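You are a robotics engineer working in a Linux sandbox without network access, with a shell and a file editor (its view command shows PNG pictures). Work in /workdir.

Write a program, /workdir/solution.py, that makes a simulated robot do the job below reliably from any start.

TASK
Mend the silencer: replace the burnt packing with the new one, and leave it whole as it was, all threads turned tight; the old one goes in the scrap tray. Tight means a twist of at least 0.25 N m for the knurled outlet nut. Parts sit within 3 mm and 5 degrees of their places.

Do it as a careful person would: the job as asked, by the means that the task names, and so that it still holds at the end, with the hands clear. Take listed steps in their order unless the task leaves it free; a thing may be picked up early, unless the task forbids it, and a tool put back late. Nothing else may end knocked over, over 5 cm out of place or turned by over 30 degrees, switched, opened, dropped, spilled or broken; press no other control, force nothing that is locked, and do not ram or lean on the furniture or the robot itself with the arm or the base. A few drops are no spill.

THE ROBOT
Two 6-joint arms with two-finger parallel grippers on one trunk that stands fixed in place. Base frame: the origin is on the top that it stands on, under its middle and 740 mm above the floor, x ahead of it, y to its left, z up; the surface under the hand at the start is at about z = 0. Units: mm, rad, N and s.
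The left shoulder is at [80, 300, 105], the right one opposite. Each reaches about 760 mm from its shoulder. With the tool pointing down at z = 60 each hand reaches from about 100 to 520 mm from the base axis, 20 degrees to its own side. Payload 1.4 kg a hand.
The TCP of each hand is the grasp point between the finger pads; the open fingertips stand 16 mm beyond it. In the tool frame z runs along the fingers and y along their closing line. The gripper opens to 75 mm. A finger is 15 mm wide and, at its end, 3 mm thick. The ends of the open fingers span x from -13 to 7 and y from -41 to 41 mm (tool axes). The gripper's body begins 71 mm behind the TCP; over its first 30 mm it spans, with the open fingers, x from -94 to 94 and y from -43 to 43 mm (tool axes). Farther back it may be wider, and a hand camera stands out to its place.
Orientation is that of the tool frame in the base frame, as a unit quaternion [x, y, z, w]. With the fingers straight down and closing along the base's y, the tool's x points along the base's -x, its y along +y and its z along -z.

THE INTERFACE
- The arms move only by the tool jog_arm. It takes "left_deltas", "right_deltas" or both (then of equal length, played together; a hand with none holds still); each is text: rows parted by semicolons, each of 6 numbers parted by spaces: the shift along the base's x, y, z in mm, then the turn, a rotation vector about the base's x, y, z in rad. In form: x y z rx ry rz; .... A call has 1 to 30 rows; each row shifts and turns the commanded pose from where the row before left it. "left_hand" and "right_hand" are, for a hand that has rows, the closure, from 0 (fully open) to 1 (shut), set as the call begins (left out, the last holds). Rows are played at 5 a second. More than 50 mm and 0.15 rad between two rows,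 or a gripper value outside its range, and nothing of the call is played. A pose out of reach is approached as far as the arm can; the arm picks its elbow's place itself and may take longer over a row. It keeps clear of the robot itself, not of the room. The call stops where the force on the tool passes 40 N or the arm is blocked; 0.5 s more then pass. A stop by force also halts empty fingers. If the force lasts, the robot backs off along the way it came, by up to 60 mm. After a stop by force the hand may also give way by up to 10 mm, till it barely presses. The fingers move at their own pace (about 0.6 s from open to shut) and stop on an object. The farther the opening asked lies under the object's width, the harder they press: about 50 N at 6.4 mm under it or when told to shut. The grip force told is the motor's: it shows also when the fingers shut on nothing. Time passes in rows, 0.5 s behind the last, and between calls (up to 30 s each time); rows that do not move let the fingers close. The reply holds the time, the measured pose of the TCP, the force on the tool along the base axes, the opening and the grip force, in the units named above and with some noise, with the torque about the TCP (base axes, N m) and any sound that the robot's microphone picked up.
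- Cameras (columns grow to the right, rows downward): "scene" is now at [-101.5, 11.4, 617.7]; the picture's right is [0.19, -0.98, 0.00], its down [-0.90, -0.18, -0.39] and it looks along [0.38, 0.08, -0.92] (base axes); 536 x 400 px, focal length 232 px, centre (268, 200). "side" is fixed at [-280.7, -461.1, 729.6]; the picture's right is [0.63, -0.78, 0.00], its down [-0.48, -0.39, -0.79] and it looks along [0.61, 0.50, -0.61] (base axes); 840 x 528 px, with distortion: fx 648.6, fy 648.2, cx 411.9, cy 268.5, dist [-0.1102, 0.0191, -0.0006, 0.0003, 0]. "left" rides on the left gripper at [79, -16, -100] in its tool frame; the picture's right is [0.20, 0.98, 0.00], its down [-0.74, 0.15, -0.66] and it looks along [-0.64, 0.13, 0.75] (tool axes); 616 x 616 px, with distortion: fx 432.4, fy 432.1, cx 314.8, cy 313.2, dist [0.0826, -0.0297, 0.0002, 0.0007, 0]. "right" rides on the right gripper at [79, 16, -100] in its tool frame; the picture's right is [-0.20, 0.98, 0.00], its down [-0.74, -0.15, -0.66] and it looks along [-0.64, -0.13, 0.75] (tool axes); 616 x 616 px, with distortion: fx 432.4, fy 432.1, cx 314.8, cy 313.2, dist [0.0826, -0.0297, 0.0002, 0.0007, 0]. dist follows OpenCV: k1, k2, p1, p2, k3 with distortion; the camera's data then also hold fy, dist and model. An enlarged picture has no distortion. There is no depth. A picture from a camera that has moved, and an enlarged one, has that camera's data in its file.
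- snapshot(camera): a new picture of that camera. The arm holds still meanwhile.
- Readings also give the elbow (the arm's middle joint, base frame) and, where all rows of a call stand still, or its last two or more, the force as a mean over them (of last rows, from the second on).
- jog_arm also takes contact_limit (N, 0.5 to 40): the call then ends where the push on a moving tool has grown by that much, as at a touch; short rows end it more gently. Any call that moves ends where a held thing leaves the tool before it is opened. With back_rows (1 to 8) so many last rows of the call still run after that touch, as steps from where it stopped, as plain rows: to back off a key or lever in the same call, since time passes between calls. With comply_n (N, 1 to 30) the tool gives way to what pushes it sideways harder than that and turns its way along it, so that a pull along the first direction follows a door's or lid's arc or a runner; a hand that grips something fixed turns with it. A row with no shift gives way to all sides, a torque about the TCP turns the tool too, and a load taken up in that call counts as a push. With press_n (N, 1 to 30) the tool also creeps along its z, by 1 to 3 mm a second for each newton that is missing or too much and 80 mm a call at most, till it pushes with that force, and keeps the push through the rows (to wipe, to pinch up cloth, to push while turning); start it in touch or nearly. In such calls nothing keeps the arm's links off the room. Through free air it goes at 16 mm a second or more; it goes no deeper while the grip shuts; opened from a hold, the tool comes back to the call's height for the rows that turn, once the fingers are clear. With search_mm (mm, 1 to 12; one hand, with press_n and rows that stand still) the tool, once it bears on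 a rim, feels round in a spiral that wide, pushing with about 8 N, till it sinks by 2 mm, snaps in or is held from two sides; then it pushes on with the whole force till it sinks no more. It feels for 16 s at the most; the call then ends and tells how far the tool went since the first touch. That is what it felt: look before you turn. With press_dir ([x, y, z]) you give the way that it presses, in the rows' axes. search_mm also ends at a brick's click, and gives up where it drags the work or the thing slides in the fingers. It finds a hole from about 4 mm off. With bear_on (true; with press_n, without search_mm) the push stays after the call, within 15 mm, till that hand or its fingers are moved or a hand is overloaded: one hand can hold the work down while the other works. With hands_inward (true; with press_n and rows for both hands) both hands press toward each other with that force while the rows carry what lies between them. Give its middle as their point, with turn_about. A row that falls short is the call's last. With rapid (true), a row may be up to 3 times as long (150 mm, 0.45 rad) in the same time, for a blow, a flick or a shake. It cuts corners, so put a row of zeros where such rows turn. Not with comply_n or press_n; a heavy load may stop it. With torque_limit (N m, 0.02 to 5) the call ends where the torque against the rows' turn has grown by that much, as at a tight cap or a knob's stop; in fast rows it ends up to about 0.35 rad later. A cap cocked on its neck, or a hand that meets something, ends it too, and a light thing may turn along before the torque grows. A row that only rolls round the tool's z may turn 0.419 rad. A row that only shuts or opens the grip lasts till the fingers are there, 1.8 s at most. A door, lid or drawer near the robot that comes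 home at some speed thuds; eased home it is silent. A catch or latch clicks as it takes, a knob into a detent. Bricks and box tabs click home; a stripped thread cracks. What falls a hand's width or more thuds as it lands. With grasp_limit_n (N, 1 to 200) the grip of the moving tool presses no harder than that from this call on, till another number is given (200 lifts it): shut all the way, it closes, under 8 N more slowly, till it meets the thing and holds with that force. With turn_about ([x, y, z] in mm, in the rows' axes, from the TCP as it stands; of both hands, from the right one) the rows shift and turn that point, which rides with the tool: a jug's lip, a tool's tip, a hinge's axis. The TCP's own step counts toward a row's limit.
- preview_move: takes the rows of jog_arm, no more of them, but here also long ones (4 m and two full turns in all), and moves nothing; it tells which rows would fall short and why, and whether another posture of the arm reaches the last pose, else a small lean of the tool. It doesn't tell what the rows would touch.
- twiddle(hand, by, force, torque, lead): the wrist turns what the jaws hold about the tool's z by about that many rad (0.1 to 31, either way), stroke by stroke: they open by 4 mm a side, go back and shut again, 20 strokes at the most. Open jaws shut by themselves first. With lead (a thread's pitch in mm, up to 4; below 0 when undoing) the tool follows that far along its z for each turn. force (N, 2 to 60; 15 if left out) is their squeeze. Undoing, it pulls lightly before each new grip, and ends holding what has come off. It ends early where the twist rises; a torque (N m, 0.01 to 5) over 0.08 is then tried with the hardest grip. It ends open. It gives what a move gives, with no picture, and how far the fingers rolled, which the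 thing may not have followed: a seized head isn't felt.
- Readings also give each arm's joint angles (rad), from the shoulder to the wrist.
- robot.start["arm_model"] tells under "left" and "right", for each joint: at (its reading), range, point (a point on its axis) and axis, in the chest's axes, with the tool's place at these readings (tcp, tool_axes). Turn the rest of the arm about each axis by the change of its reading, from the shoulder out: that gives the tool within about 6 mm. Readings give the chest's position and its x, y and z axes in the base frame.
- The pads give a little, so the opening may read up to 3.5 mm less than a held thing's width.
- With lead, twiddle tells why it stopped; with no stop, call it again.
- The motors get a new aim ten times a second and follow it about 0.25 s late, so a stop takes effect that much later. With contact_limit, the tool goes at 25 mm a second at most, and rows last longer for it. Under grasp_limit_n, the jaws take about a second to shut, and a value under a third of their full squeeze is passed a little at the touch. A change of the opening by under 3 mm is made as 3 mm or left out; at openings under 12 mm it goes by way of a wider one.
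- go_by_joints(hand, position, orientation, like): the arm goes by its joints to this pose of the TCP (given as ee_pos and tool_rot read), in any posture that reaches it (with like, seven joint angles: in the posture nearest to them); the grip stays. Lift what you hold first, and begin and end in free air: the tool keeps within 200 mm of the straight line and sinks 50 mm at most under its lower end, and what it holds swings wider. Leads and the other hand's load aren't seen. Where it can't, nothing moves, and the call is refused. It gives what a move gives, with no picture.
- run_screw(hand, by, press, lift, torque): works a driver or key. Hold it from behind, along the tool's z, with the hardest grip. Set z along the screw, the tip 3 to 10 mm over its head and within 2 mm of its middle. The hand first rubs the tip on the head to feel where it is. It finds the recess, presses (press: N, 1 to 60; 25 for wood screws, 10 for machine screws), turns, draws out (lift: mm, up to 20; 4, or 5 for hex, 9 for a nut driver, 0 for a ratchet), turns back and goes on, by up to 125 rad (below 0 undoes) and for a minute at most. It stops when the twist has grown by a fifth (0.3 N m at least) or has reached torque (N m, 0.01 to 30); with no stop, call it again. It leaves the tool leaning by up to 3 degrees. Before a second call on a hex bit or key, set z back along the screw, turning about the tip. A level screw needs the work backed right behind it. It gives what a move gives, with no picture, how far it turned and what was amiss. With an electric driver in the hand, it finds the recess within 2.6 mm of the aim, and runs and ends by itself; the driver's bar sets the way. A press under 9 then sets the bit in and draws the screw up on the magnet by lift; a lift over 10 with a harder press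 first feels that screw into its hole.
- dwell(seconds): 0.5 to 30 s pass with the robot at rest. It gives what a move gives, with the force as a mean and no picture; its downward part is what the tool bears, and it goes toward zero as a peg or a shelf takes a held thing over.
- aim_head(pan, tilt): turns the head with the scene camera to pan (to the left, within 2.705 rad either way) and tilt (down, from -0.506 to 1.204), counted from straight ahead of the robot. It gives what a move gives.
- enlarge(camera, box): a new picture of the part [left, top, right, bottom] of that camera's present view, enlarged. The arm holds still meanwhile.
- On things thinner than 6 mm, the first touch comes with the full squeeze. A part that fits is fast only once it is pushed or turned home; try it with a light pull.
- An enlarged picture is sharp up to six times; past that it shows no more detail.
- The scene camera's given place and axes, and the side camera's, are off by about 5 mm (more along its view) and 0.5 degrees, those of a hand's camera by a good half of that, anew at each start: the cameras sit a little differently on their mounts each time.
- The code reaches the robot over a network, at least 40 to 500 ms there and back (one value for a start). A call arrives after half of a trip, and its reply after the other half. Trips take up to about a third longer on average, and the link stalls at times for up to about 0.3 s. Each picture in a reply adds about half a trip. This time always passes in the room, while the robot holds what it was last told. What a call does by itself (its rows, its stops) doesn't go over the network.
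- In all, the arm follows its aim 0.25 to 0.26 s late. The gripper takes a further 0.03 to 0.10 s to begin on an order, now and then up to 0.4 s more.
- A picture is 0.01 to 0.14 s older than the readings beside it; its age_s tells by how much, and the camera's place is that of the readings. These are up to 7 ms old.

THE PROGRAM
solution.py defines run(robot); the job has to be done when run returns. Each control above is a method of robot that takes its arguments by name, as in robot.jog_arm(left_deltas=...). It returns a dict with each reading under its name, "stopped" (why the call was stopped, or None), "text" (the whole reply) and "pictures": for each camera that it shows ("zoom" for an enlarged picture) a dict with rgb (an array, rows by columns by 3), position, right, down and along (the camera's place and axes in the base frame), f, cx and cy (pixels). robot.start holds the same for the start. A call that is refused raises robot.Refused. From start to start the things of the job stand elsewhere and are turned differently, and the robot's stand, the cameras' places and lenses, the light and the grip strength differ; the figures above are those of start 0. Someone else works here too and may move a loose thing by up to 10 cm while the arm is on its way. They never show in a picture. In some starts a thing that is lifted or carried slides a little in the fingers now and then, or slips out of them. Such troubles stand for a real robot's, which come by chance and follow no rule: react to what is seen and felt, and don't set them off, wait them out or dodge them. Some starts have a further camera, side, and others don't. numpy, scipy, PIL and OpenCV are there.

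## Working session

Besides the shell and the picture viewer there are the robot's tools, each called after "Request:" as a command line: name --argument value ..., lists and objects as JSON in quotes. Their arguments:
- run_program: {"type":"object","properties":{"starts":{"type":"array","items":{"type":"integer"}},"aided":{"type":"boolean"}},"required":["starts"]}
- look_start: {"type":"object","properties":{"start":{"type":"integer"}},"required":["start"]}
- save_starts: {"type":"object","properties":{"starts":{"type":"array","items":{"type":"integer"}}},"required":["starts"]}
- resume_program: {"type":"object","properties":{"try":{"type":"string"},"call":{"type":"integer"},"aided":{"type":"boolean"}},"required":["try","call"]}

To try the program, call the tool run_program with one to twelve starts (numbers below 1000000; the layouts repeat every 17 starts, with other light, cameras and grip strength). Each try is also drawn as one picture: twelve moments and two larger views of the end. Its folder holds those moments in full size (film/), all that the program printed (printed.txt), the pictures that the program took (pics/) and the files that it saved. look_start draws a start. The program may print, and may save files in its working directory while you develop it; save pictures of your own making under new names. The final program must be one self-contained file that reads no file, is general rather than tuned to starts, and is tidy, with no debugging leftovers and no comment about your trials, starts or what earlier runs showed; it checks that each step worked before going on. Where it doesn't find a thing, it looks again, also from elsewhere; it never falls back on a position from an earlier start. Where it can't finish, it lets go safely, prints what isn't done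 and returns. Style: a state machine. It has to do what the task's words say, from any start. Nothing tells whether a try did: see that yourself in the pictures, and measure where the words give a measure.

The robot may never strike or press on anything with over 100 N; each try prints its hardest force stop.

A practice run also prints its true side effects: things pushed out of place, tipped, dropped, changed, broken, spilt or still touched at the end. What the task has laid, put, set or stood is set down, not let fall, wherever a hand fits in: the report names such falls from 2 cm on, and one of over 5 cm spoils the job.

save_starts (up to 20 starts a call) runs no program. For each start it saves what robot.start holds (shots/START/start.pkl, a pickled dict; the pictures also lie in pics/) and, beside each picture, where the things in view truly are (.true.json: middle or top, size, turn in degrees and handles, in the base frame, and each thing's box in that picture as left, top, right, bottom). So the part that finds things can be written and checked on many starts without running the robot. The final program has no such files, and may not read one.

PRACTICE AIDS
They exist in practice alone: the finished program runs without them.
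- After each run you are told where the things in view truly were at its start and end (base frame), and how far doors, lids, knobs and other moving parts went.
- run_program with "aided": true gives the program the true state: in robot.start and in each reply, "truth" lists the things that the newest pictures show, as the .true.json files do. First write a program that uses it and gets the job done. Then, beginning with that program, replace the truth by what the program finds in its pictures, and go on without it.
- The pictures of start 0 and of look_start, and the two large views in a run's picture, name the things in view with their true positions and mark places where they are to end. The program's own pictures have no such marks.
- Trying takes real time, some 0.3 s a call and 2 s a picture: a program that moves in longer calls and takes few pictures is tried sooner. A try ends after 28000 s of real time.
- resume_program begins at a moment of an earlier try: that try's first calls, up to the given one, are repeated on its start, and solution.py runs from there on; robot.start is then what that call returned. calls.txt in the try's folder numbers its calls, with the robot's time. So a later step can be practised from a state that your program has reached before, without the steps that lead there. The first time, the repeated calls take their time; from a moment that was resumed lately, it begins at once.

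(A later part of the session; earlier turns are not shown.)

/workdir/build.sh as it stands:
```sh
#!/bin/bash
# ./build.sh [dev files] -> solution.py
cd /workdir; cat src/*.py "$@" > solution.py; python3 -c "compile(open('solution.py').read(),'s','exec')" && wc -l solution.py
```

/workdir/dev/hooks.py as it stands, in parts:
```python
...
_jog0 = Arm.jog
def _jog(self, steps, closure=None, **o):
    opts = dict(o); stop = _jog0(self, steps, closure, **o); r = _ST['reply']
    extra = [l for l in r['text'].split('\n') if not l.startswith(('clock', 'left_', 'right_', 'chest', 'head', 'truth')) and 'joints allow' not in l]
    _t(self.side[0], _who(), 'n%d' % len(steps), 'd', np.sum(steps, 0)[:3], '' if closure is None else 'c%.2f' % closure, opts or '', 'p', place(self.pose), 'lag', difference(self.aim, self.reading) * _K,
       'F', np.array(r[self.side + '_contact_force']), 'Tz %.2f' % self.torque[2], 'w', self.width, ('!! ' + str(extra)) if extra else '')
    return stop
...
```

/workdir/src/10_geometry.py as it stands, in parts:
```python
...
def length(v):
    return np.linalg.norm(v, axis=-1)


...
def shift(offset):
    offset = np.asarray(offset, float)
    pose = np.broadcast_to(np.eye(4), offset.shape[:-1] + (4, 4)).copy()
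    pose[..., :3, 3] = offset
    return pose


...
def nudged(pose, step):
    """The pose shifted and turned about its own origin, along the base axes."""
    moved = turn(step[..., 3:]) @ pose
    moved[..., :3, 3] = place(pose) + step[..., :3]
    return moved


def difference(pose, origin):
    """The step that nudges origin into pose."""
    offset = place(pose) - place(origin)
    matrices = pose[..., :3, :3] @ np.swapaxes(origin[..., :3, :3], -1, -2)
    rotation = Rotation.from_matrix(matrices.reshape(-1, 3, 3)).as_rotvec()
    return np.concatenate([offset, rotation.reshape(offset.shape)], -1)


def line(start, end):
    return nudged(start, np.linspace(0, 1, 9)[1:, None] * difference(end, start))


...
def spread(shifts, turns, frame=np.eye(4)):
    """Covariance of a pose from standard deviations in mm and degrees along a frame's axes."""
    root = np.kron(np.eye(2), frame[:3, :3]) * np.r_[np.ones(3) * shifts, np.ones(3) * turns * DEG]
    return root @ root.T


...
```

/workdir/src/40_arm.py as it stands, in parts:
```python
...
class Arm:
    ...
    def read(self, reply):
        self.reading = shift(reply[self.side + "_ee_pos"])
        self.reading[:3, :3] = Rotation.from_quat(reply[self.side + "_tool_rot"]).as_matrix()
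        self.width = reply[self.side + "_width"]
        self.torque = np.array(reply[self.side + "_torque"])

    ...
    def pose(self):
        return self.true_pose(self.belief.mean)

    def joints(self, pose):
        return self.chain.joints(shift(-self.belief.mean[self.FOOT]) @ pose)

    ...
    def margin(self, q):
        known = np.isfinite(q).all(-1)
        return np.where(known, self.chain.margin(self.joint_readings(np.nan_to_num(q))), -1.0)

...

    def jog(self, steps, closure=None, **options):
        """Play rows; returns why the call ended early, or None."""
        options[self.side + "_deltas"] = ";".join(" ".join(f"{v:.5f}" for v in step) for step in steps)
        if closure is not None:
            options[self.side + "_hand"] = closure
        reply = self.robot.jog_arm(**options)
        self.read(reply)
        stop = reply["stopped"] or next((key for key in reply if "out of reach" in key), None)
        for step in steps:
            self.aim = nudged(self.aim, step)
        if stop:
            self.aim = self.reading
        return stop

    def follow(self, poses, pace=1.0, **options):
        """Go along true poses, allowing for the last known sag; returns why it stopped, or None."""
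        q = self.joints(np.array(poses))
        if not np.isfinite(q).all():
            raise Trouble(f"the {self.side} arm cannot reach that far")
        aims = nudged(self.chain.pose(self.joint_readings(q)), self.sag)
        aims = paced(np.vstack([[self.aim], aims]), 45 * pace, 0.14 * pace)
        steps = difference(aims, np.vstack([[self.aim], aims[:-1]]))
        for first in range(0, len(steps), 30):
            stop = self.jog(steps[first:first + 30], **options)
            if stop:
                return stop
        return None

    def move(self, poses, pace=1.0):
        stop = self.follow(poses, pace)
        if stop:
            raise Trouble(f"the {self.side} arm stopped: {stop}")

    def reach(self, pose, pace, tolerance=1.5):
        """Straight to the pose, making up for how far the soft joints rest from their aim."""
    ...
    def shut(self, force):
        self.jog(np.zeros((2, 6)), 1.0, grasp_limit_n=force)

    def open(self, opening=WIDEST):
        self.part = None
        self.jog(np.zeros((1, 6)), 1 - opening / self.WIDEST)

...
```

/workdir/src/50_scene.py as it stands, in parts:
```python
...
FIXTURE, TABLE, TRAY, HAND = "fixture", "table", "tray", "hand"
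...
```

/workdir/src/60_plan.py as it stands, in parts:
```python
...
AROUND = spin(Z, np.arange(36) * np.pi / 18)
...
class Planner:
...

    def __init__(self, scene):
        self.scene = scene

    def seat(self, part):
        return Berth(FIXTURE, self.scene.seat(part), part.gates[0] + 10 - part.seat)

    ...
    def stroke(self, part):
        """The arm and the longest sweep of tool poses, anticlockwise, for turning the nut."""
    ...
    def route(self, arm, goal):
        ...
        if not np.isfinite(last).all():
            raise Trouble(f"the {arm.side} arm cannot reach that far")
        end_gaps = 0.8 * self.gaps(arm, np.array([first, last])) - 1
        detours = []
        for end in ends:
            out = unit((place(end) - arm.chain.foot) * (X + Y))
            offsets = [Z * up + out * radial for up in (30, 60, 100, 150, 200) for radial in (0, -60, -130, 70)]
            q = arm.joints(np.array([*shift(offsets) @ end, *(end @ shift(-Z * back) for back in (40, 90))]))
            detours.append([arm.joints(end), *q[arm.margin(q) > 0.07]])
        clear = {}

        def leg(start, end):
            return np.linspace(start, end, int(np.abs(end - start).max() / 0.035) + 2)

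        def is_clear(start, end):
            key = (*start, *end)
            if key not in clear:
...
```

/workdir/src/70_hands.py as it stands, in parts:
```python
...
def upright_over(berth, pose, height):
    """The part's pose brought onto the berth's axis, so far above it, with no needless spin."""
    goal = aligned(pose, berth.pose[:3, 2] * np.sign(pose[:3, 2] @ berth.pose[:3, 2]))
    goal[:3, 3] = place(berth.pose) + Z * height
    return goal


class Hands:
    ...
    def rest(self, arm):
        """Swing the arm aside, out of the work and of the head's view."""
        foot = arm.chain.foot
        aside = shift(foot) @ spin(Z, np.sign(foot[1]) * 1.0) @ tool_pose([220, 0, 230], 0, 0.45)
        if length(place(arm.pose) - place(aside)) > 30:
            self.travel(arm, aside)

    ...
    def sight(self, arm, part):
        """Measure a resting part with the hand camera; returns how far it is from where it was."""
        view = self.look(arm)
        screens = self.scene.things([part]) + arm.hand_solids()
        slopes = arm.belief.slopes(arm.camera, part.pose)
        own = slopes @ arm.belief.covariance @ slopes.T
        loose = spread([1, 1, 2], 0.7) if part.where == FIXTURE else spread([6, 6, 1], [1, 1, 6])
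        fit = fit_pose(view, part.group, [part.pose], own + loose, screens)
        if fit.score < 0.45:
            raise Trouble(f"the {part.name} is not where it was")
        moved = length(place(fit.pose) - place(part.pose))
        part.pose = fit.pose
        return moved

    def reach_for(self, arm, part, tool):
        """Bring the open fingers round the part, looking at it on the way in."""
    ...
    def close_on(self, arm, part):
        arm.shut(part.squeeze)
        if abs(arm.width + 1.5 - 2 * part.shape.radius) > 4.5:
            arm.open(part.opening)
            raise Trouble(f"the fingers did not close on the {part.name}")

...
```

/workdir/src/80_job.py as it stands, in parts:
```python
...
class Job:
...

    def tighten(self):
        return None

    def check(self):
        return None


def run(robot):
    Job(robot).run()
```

Request:
run_program --starts '[2]' --aided true

```text
start 2: the program ran to its end; ended at 244 s after 41 calls; force stops 0; side effects: none; picture: runs/014_start2/film.png
truly, at the start (base frame, mm): new packing middle [258.0, -215.0, 25.0], turned -13.0 degrees; silencer can middle [290.0, -50.0, 59.0], turned -90.0 degrees; silencer end cap middle [290.0, -50.0, 106.0], turned -90.0 degrees; knurled outlet nut middle [290.0, -50.0, 124.0], turned -90.0 degrees; scrap tray top [300.0, 210.0, 4.0], turned -90.0 degrees; scrap tray middle [300.0, 210.0, 18.0], turned -90.0 degrees; leaflet middle [612.0, 174.0, 133.0], turned -107.0 degrees; spray can middle [710.0, 550.0, 105.0], turned -114.0 degrees
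truly, at the end (base frame, mm): new packing middle [258.0, -215.0, 25.0], turned -13.0 degrees; silencer can middle [290.0, -50.0, 59.0], turned -90.0 degrees; silencer end cap middle [290.0, -50.0, 106.0], turned -90.0 degrees; knurled outlet nut middle [290.0, -50.0, 124.0], turned -90.0 degrees; scrap tray top [300.0, 210.0, 4.0], turned -90.0 degrees; scrap tray middle [300.0, 210.0, 18.0], turned -90.0 degrees; leaflet middle [612.0, 174.0, 133.0], turned -107.0 degrees; spray can middle [710.0, 550.0, 105.0], turned -114.0 degrees
[0, 0, 0.04, 0, 0, 0] [0. 0. 6. 0. 0. 0.] [-0.2  1.1  0.   0.   0.   0. ]
[0, 0, 0.14, 0, 0, 0] [ 0.  0. 21.  0.  0.  0.] [ 0.3 -0.8 14.8  0.2 -0.1 -0.1]
[0, 0, -0.16, 0, 0, 0] [  0.   0. -24.   0.   0.   0.] [ -0.1   0.  -28.4  -0.2   0.5  -0. ]
[0, 0, 0, 0, 0, 0.0004] [0.  0.  0.  0.  0.  3.4] [ 0.3  0.3 -0.9 -0.1 -0.3  2.9]
[0, 0, 0, 0, 0, 0.0014] [ 0.  0.  0.  0.  0. 12.] [-0.3 -0.2  0.1 -0.1 -0.2 12. ]
[0, 0, 0, 0, 0, -4e-05] [ 0.   0.   0.   0.   0.  -0.3] [ 0.1 -0.1  0.   0.   0.  -0.1]
with turn [-0.8  0.3  0.1  0.1  0.2  0.4]
```

```bash
cd /workdir && python3 - <<'E'
import re
def sub(f,a,b,n=1):
    s=open(f).read(); assert s.count(a)>=1,(f,a); open(f,'w').write(s.replace(a,b) if n==0 else s.replace(a,b,n))
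f='src/40_arm.py'
s=open(f).read()
i=s.index('    def jog(self'); j=s.index('    def follow(')
s=s[:i]+'''    def jog(self, aims, closure=None, **options):
        """Play a row to each aim, in the robot's own units; returns why the call ended early, or None."""
        rows = []
        for aim in aims:
            step = difference(aim, self.aim)
            step = np.r_[step[:3].round(1), step[3:].round(4)]
            self.aim = nudged(self.aim, step)
            rows.append(" ".join(f"{value:.4f}" for value in step))
        options[self.side + "_deltas"] = ";".join(rows)
        if closure is not None:
            options[self.side + "_hand"] = closure
        reply = self.robot.jog_arm(**options)
        self.read(reply)
        stop = reply["stopped"] or next((key for key in reply if "out of reach" in key), None)
        if stop:
            self.aim = self.reading
        return stop

'''+s[j:]
s=s.replace('''        steps = difference(aims, np.vstack([[self.aim], aims[:-1]]))
        for first in range(0, len(steps), 30):
            stop = self.jog(steps[first:first + 30], **options)''','''        for first in range(0, len(aims), 30):
            stop = self.jog(aims[first:first + 30], **options)''')
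s=s.replace('self.jog(np.zeros((2, 6)), 1.0,','self.jog([self.aim] * 2, 1.0,').replace('self.jog(np.zeros((1, 6)), 1 -','self.jog([self.aim], 1 -')
open(f,'w').write(s)
sub('src/60_plan.py','''            detours.append([arm.joints(end), *q[arm.margin(q) > 0.07]])''','''            q = np.vstack([q, arm.joints(end) + self.FOLDS])
            detours.append([arm.joints(end), *q[arm.margin(q) > 0.07]])''')
sub('src/60_plan.py','''    def __init__(self, scene):
        self.scene = scene
''','''    # Changes of shoulder, elbow and wrist that raise the hand where a straight rise is out of reach.
    FOLDS = np.array([[0, lean, elbow, wrist, 0, 0] for lean, elbow, wrist in (
        (-0.1, 0, 0), (-0.2, 0, 0), (0, -0.15, 0), (0, -0.3, 0), (-0.2, -0.2, 0), (-0.4, 0.2, 0), (-0.2, 0, -0.3))])

    def __init__(self, scene):
        self.scene = scene
''')
sub('dev/hooks.py','''def _jog(self, steps, closure=None, **o):
    opts = dict(o); stop''','''def _jog(self, steps, closure=None, **o):
    a0 = self.aim; opts = dict(o); stop''')
sub('dev/hooks.py',"np.sum(steps, 0)[:3]","difference(steps[-1], a0)[:3]")
sub('src/70_hands.py','''        loose = spread([1, 1, 2], 0.7) if part.where == FIXTURE else spread([6, 6, 1], [1, 1, 6])
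''','''        loose = spread([6, 6, 1], [1, 1, 6])
        if part.where == FIXTURE:
            part.pose, loose = upright_over(self.planner.seat(part), part.pose, part.pose[2, 3] - part.seat), spread([1, 1, 2], 0.5)
''')
sub('src/80_job.py','''    def tighten(self):
        return None
''','''    def tighten(self):
        hands, nut = self.hands, self.scene.nut
        arm, sweep = self.planner.stroke(nut)
        sweep = sweep[::-1]
        climb = -np.arange(len(sweep))[:, None] * Z * self.PITCH / len(AROUND)
        first = len(sweep) // 2
        hands.reach_for(arm, nut, shift(Z * (nut.pose[2, 3] - nut.seat)) @ sweep[first])
        for _ in range(24):
            level = shift(Z * (nut.pose[2, 3] - nut.seat))
            arm.move((level @ sweep)[first::-1])
            hands.close_on(arm, nut)
            helix = shift(climb - 2 * Z) @ level @ sweep
            stop = arm.follow(helix, 0.6, torque_limit=0.45)
            first = length(difference(helix, arm.pose)[:, 3:]).argmin()
            arm.open(nut.opening)
            hands.sight(arm, nut)
            if stop:
                self.tight = True
                break
        arm.move(line(arm.pose, arm.pose @ shift(-Z * nut.approach)), 0.4)
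        return self.choose
''')
sub('src/80_job.py','''    def check(self):
        return None''','''    def check(self):
        for arm in self.scene.arms:
            self.hands.rest(arm)
        return None''')
E
./build.sh dev/hooks.py
```

```text
1546 solution.py
```

Request:
run_program --starts '[2,4]' --aided true

```text
start 2: the program ran to its end; ended at 783 s after 368 calls; force stops 0; side effects: none; picture: runs/015_start2/film.png
truly, at the start (base frame, mm): new packing middle [258.0, -215.0, 25.0], turned -13.0 degrees; silencer can middle [290.0, -50.0, 59.0], turned -90.0 degrees; silencer end cap middle [290.0, -50.0, 106.0], turned -90.0 degrees; knurled outlet nut middle [290.0, -50.0, 124.0], turned -90.0 degrees; scrap tray top [300.0, 210.0, 4.0], turned -90.0 degrees; scrap tray middle [300.0, 210.0, 18.0], turned -90.0 degrees; leaflet middle [612.0, 174.0, 133.0], turned -107.0 degrees; spray can middle [710.0, 550.0, 105.0], turned -114.0 degrees
truly, at the end (base frame, mm): new packing middle [289.0, -50.0, 59.0], turned -127.0 degrees; silencer can middle [290.0, -49.0, 59.0], turned -95.0 degrees; silencer end cap middle [290.0, -49.0, 106.0], turned -98.0 degrees; knurled outlet nut middle [290.0, -50.0, 125.0], turned -47.0 degrees; burnt packing middle [309.0, 204.0, 39.0], turned -31.0 degrees; scrap tray top [300.0, 210.0, 4.0], turned -90.0 degrees; scrap tray middle [300.0, 210.0, 18.0], turned -90.0 degrees

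start 4: the program ran to its end; ended at 377 s after 189 calls; force stops 0; side effects: none; picture: runs/015_start4/film.png
truly, at the start (base frame, mm): new packing middle [98.0, -140.0, 25.0], turned -20.0 degrees; silencer can middle [290.0, -100.0, 59.0], turned -90.0 degrees; silencer end cap middle [290.0, -100.0, 106.0], turned -90.0 degrees; knurled outlet nut middle [290.0, -100.0, 124.0], turned -90.0 degrees; scrap tray top [300.0, 160.0, 4.0], turned -90.0 degrees; scrap tray middle [300.0, 160.0, 18.0], turned -90.0 degrees; leaflet middle [565.0, 17.0, 133.0], turned -72.0 degrees; spray can middle [710.0, 500.0, 105.0], turned -114.0 degrees
truly, at the end (base frame, mm): new packing middle [291.0, -99.0, 59.0], turned -141.0 degrees; silencer can middle [295.0, -485.0, 45.0], turned -164.0 degrees; silencer end cap middle [295.0, -484.0, 92.0], turned -163.0 degrees; knurled outlet nut middle [358.0, -292.0, 9.0], turned -130.0 degrees; burnt packing middle [308.0, 154.0, 39.0], turned -53.0 degrees; scrap tray top [300.0, 160.0, 4.0], turned -90.0 degrees; scrap tray middle [300.0, 160.0, 18.0], turned -90.0 degrees; leaflet middle [565.0, 17.0, 133.0], turned -72.0 degrees
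 "solution.py", line 1240, in sight
    raise Trouble(f"the {part.name} is not where it was")
<run_path>.Trouble: the new packing is not where it was
```

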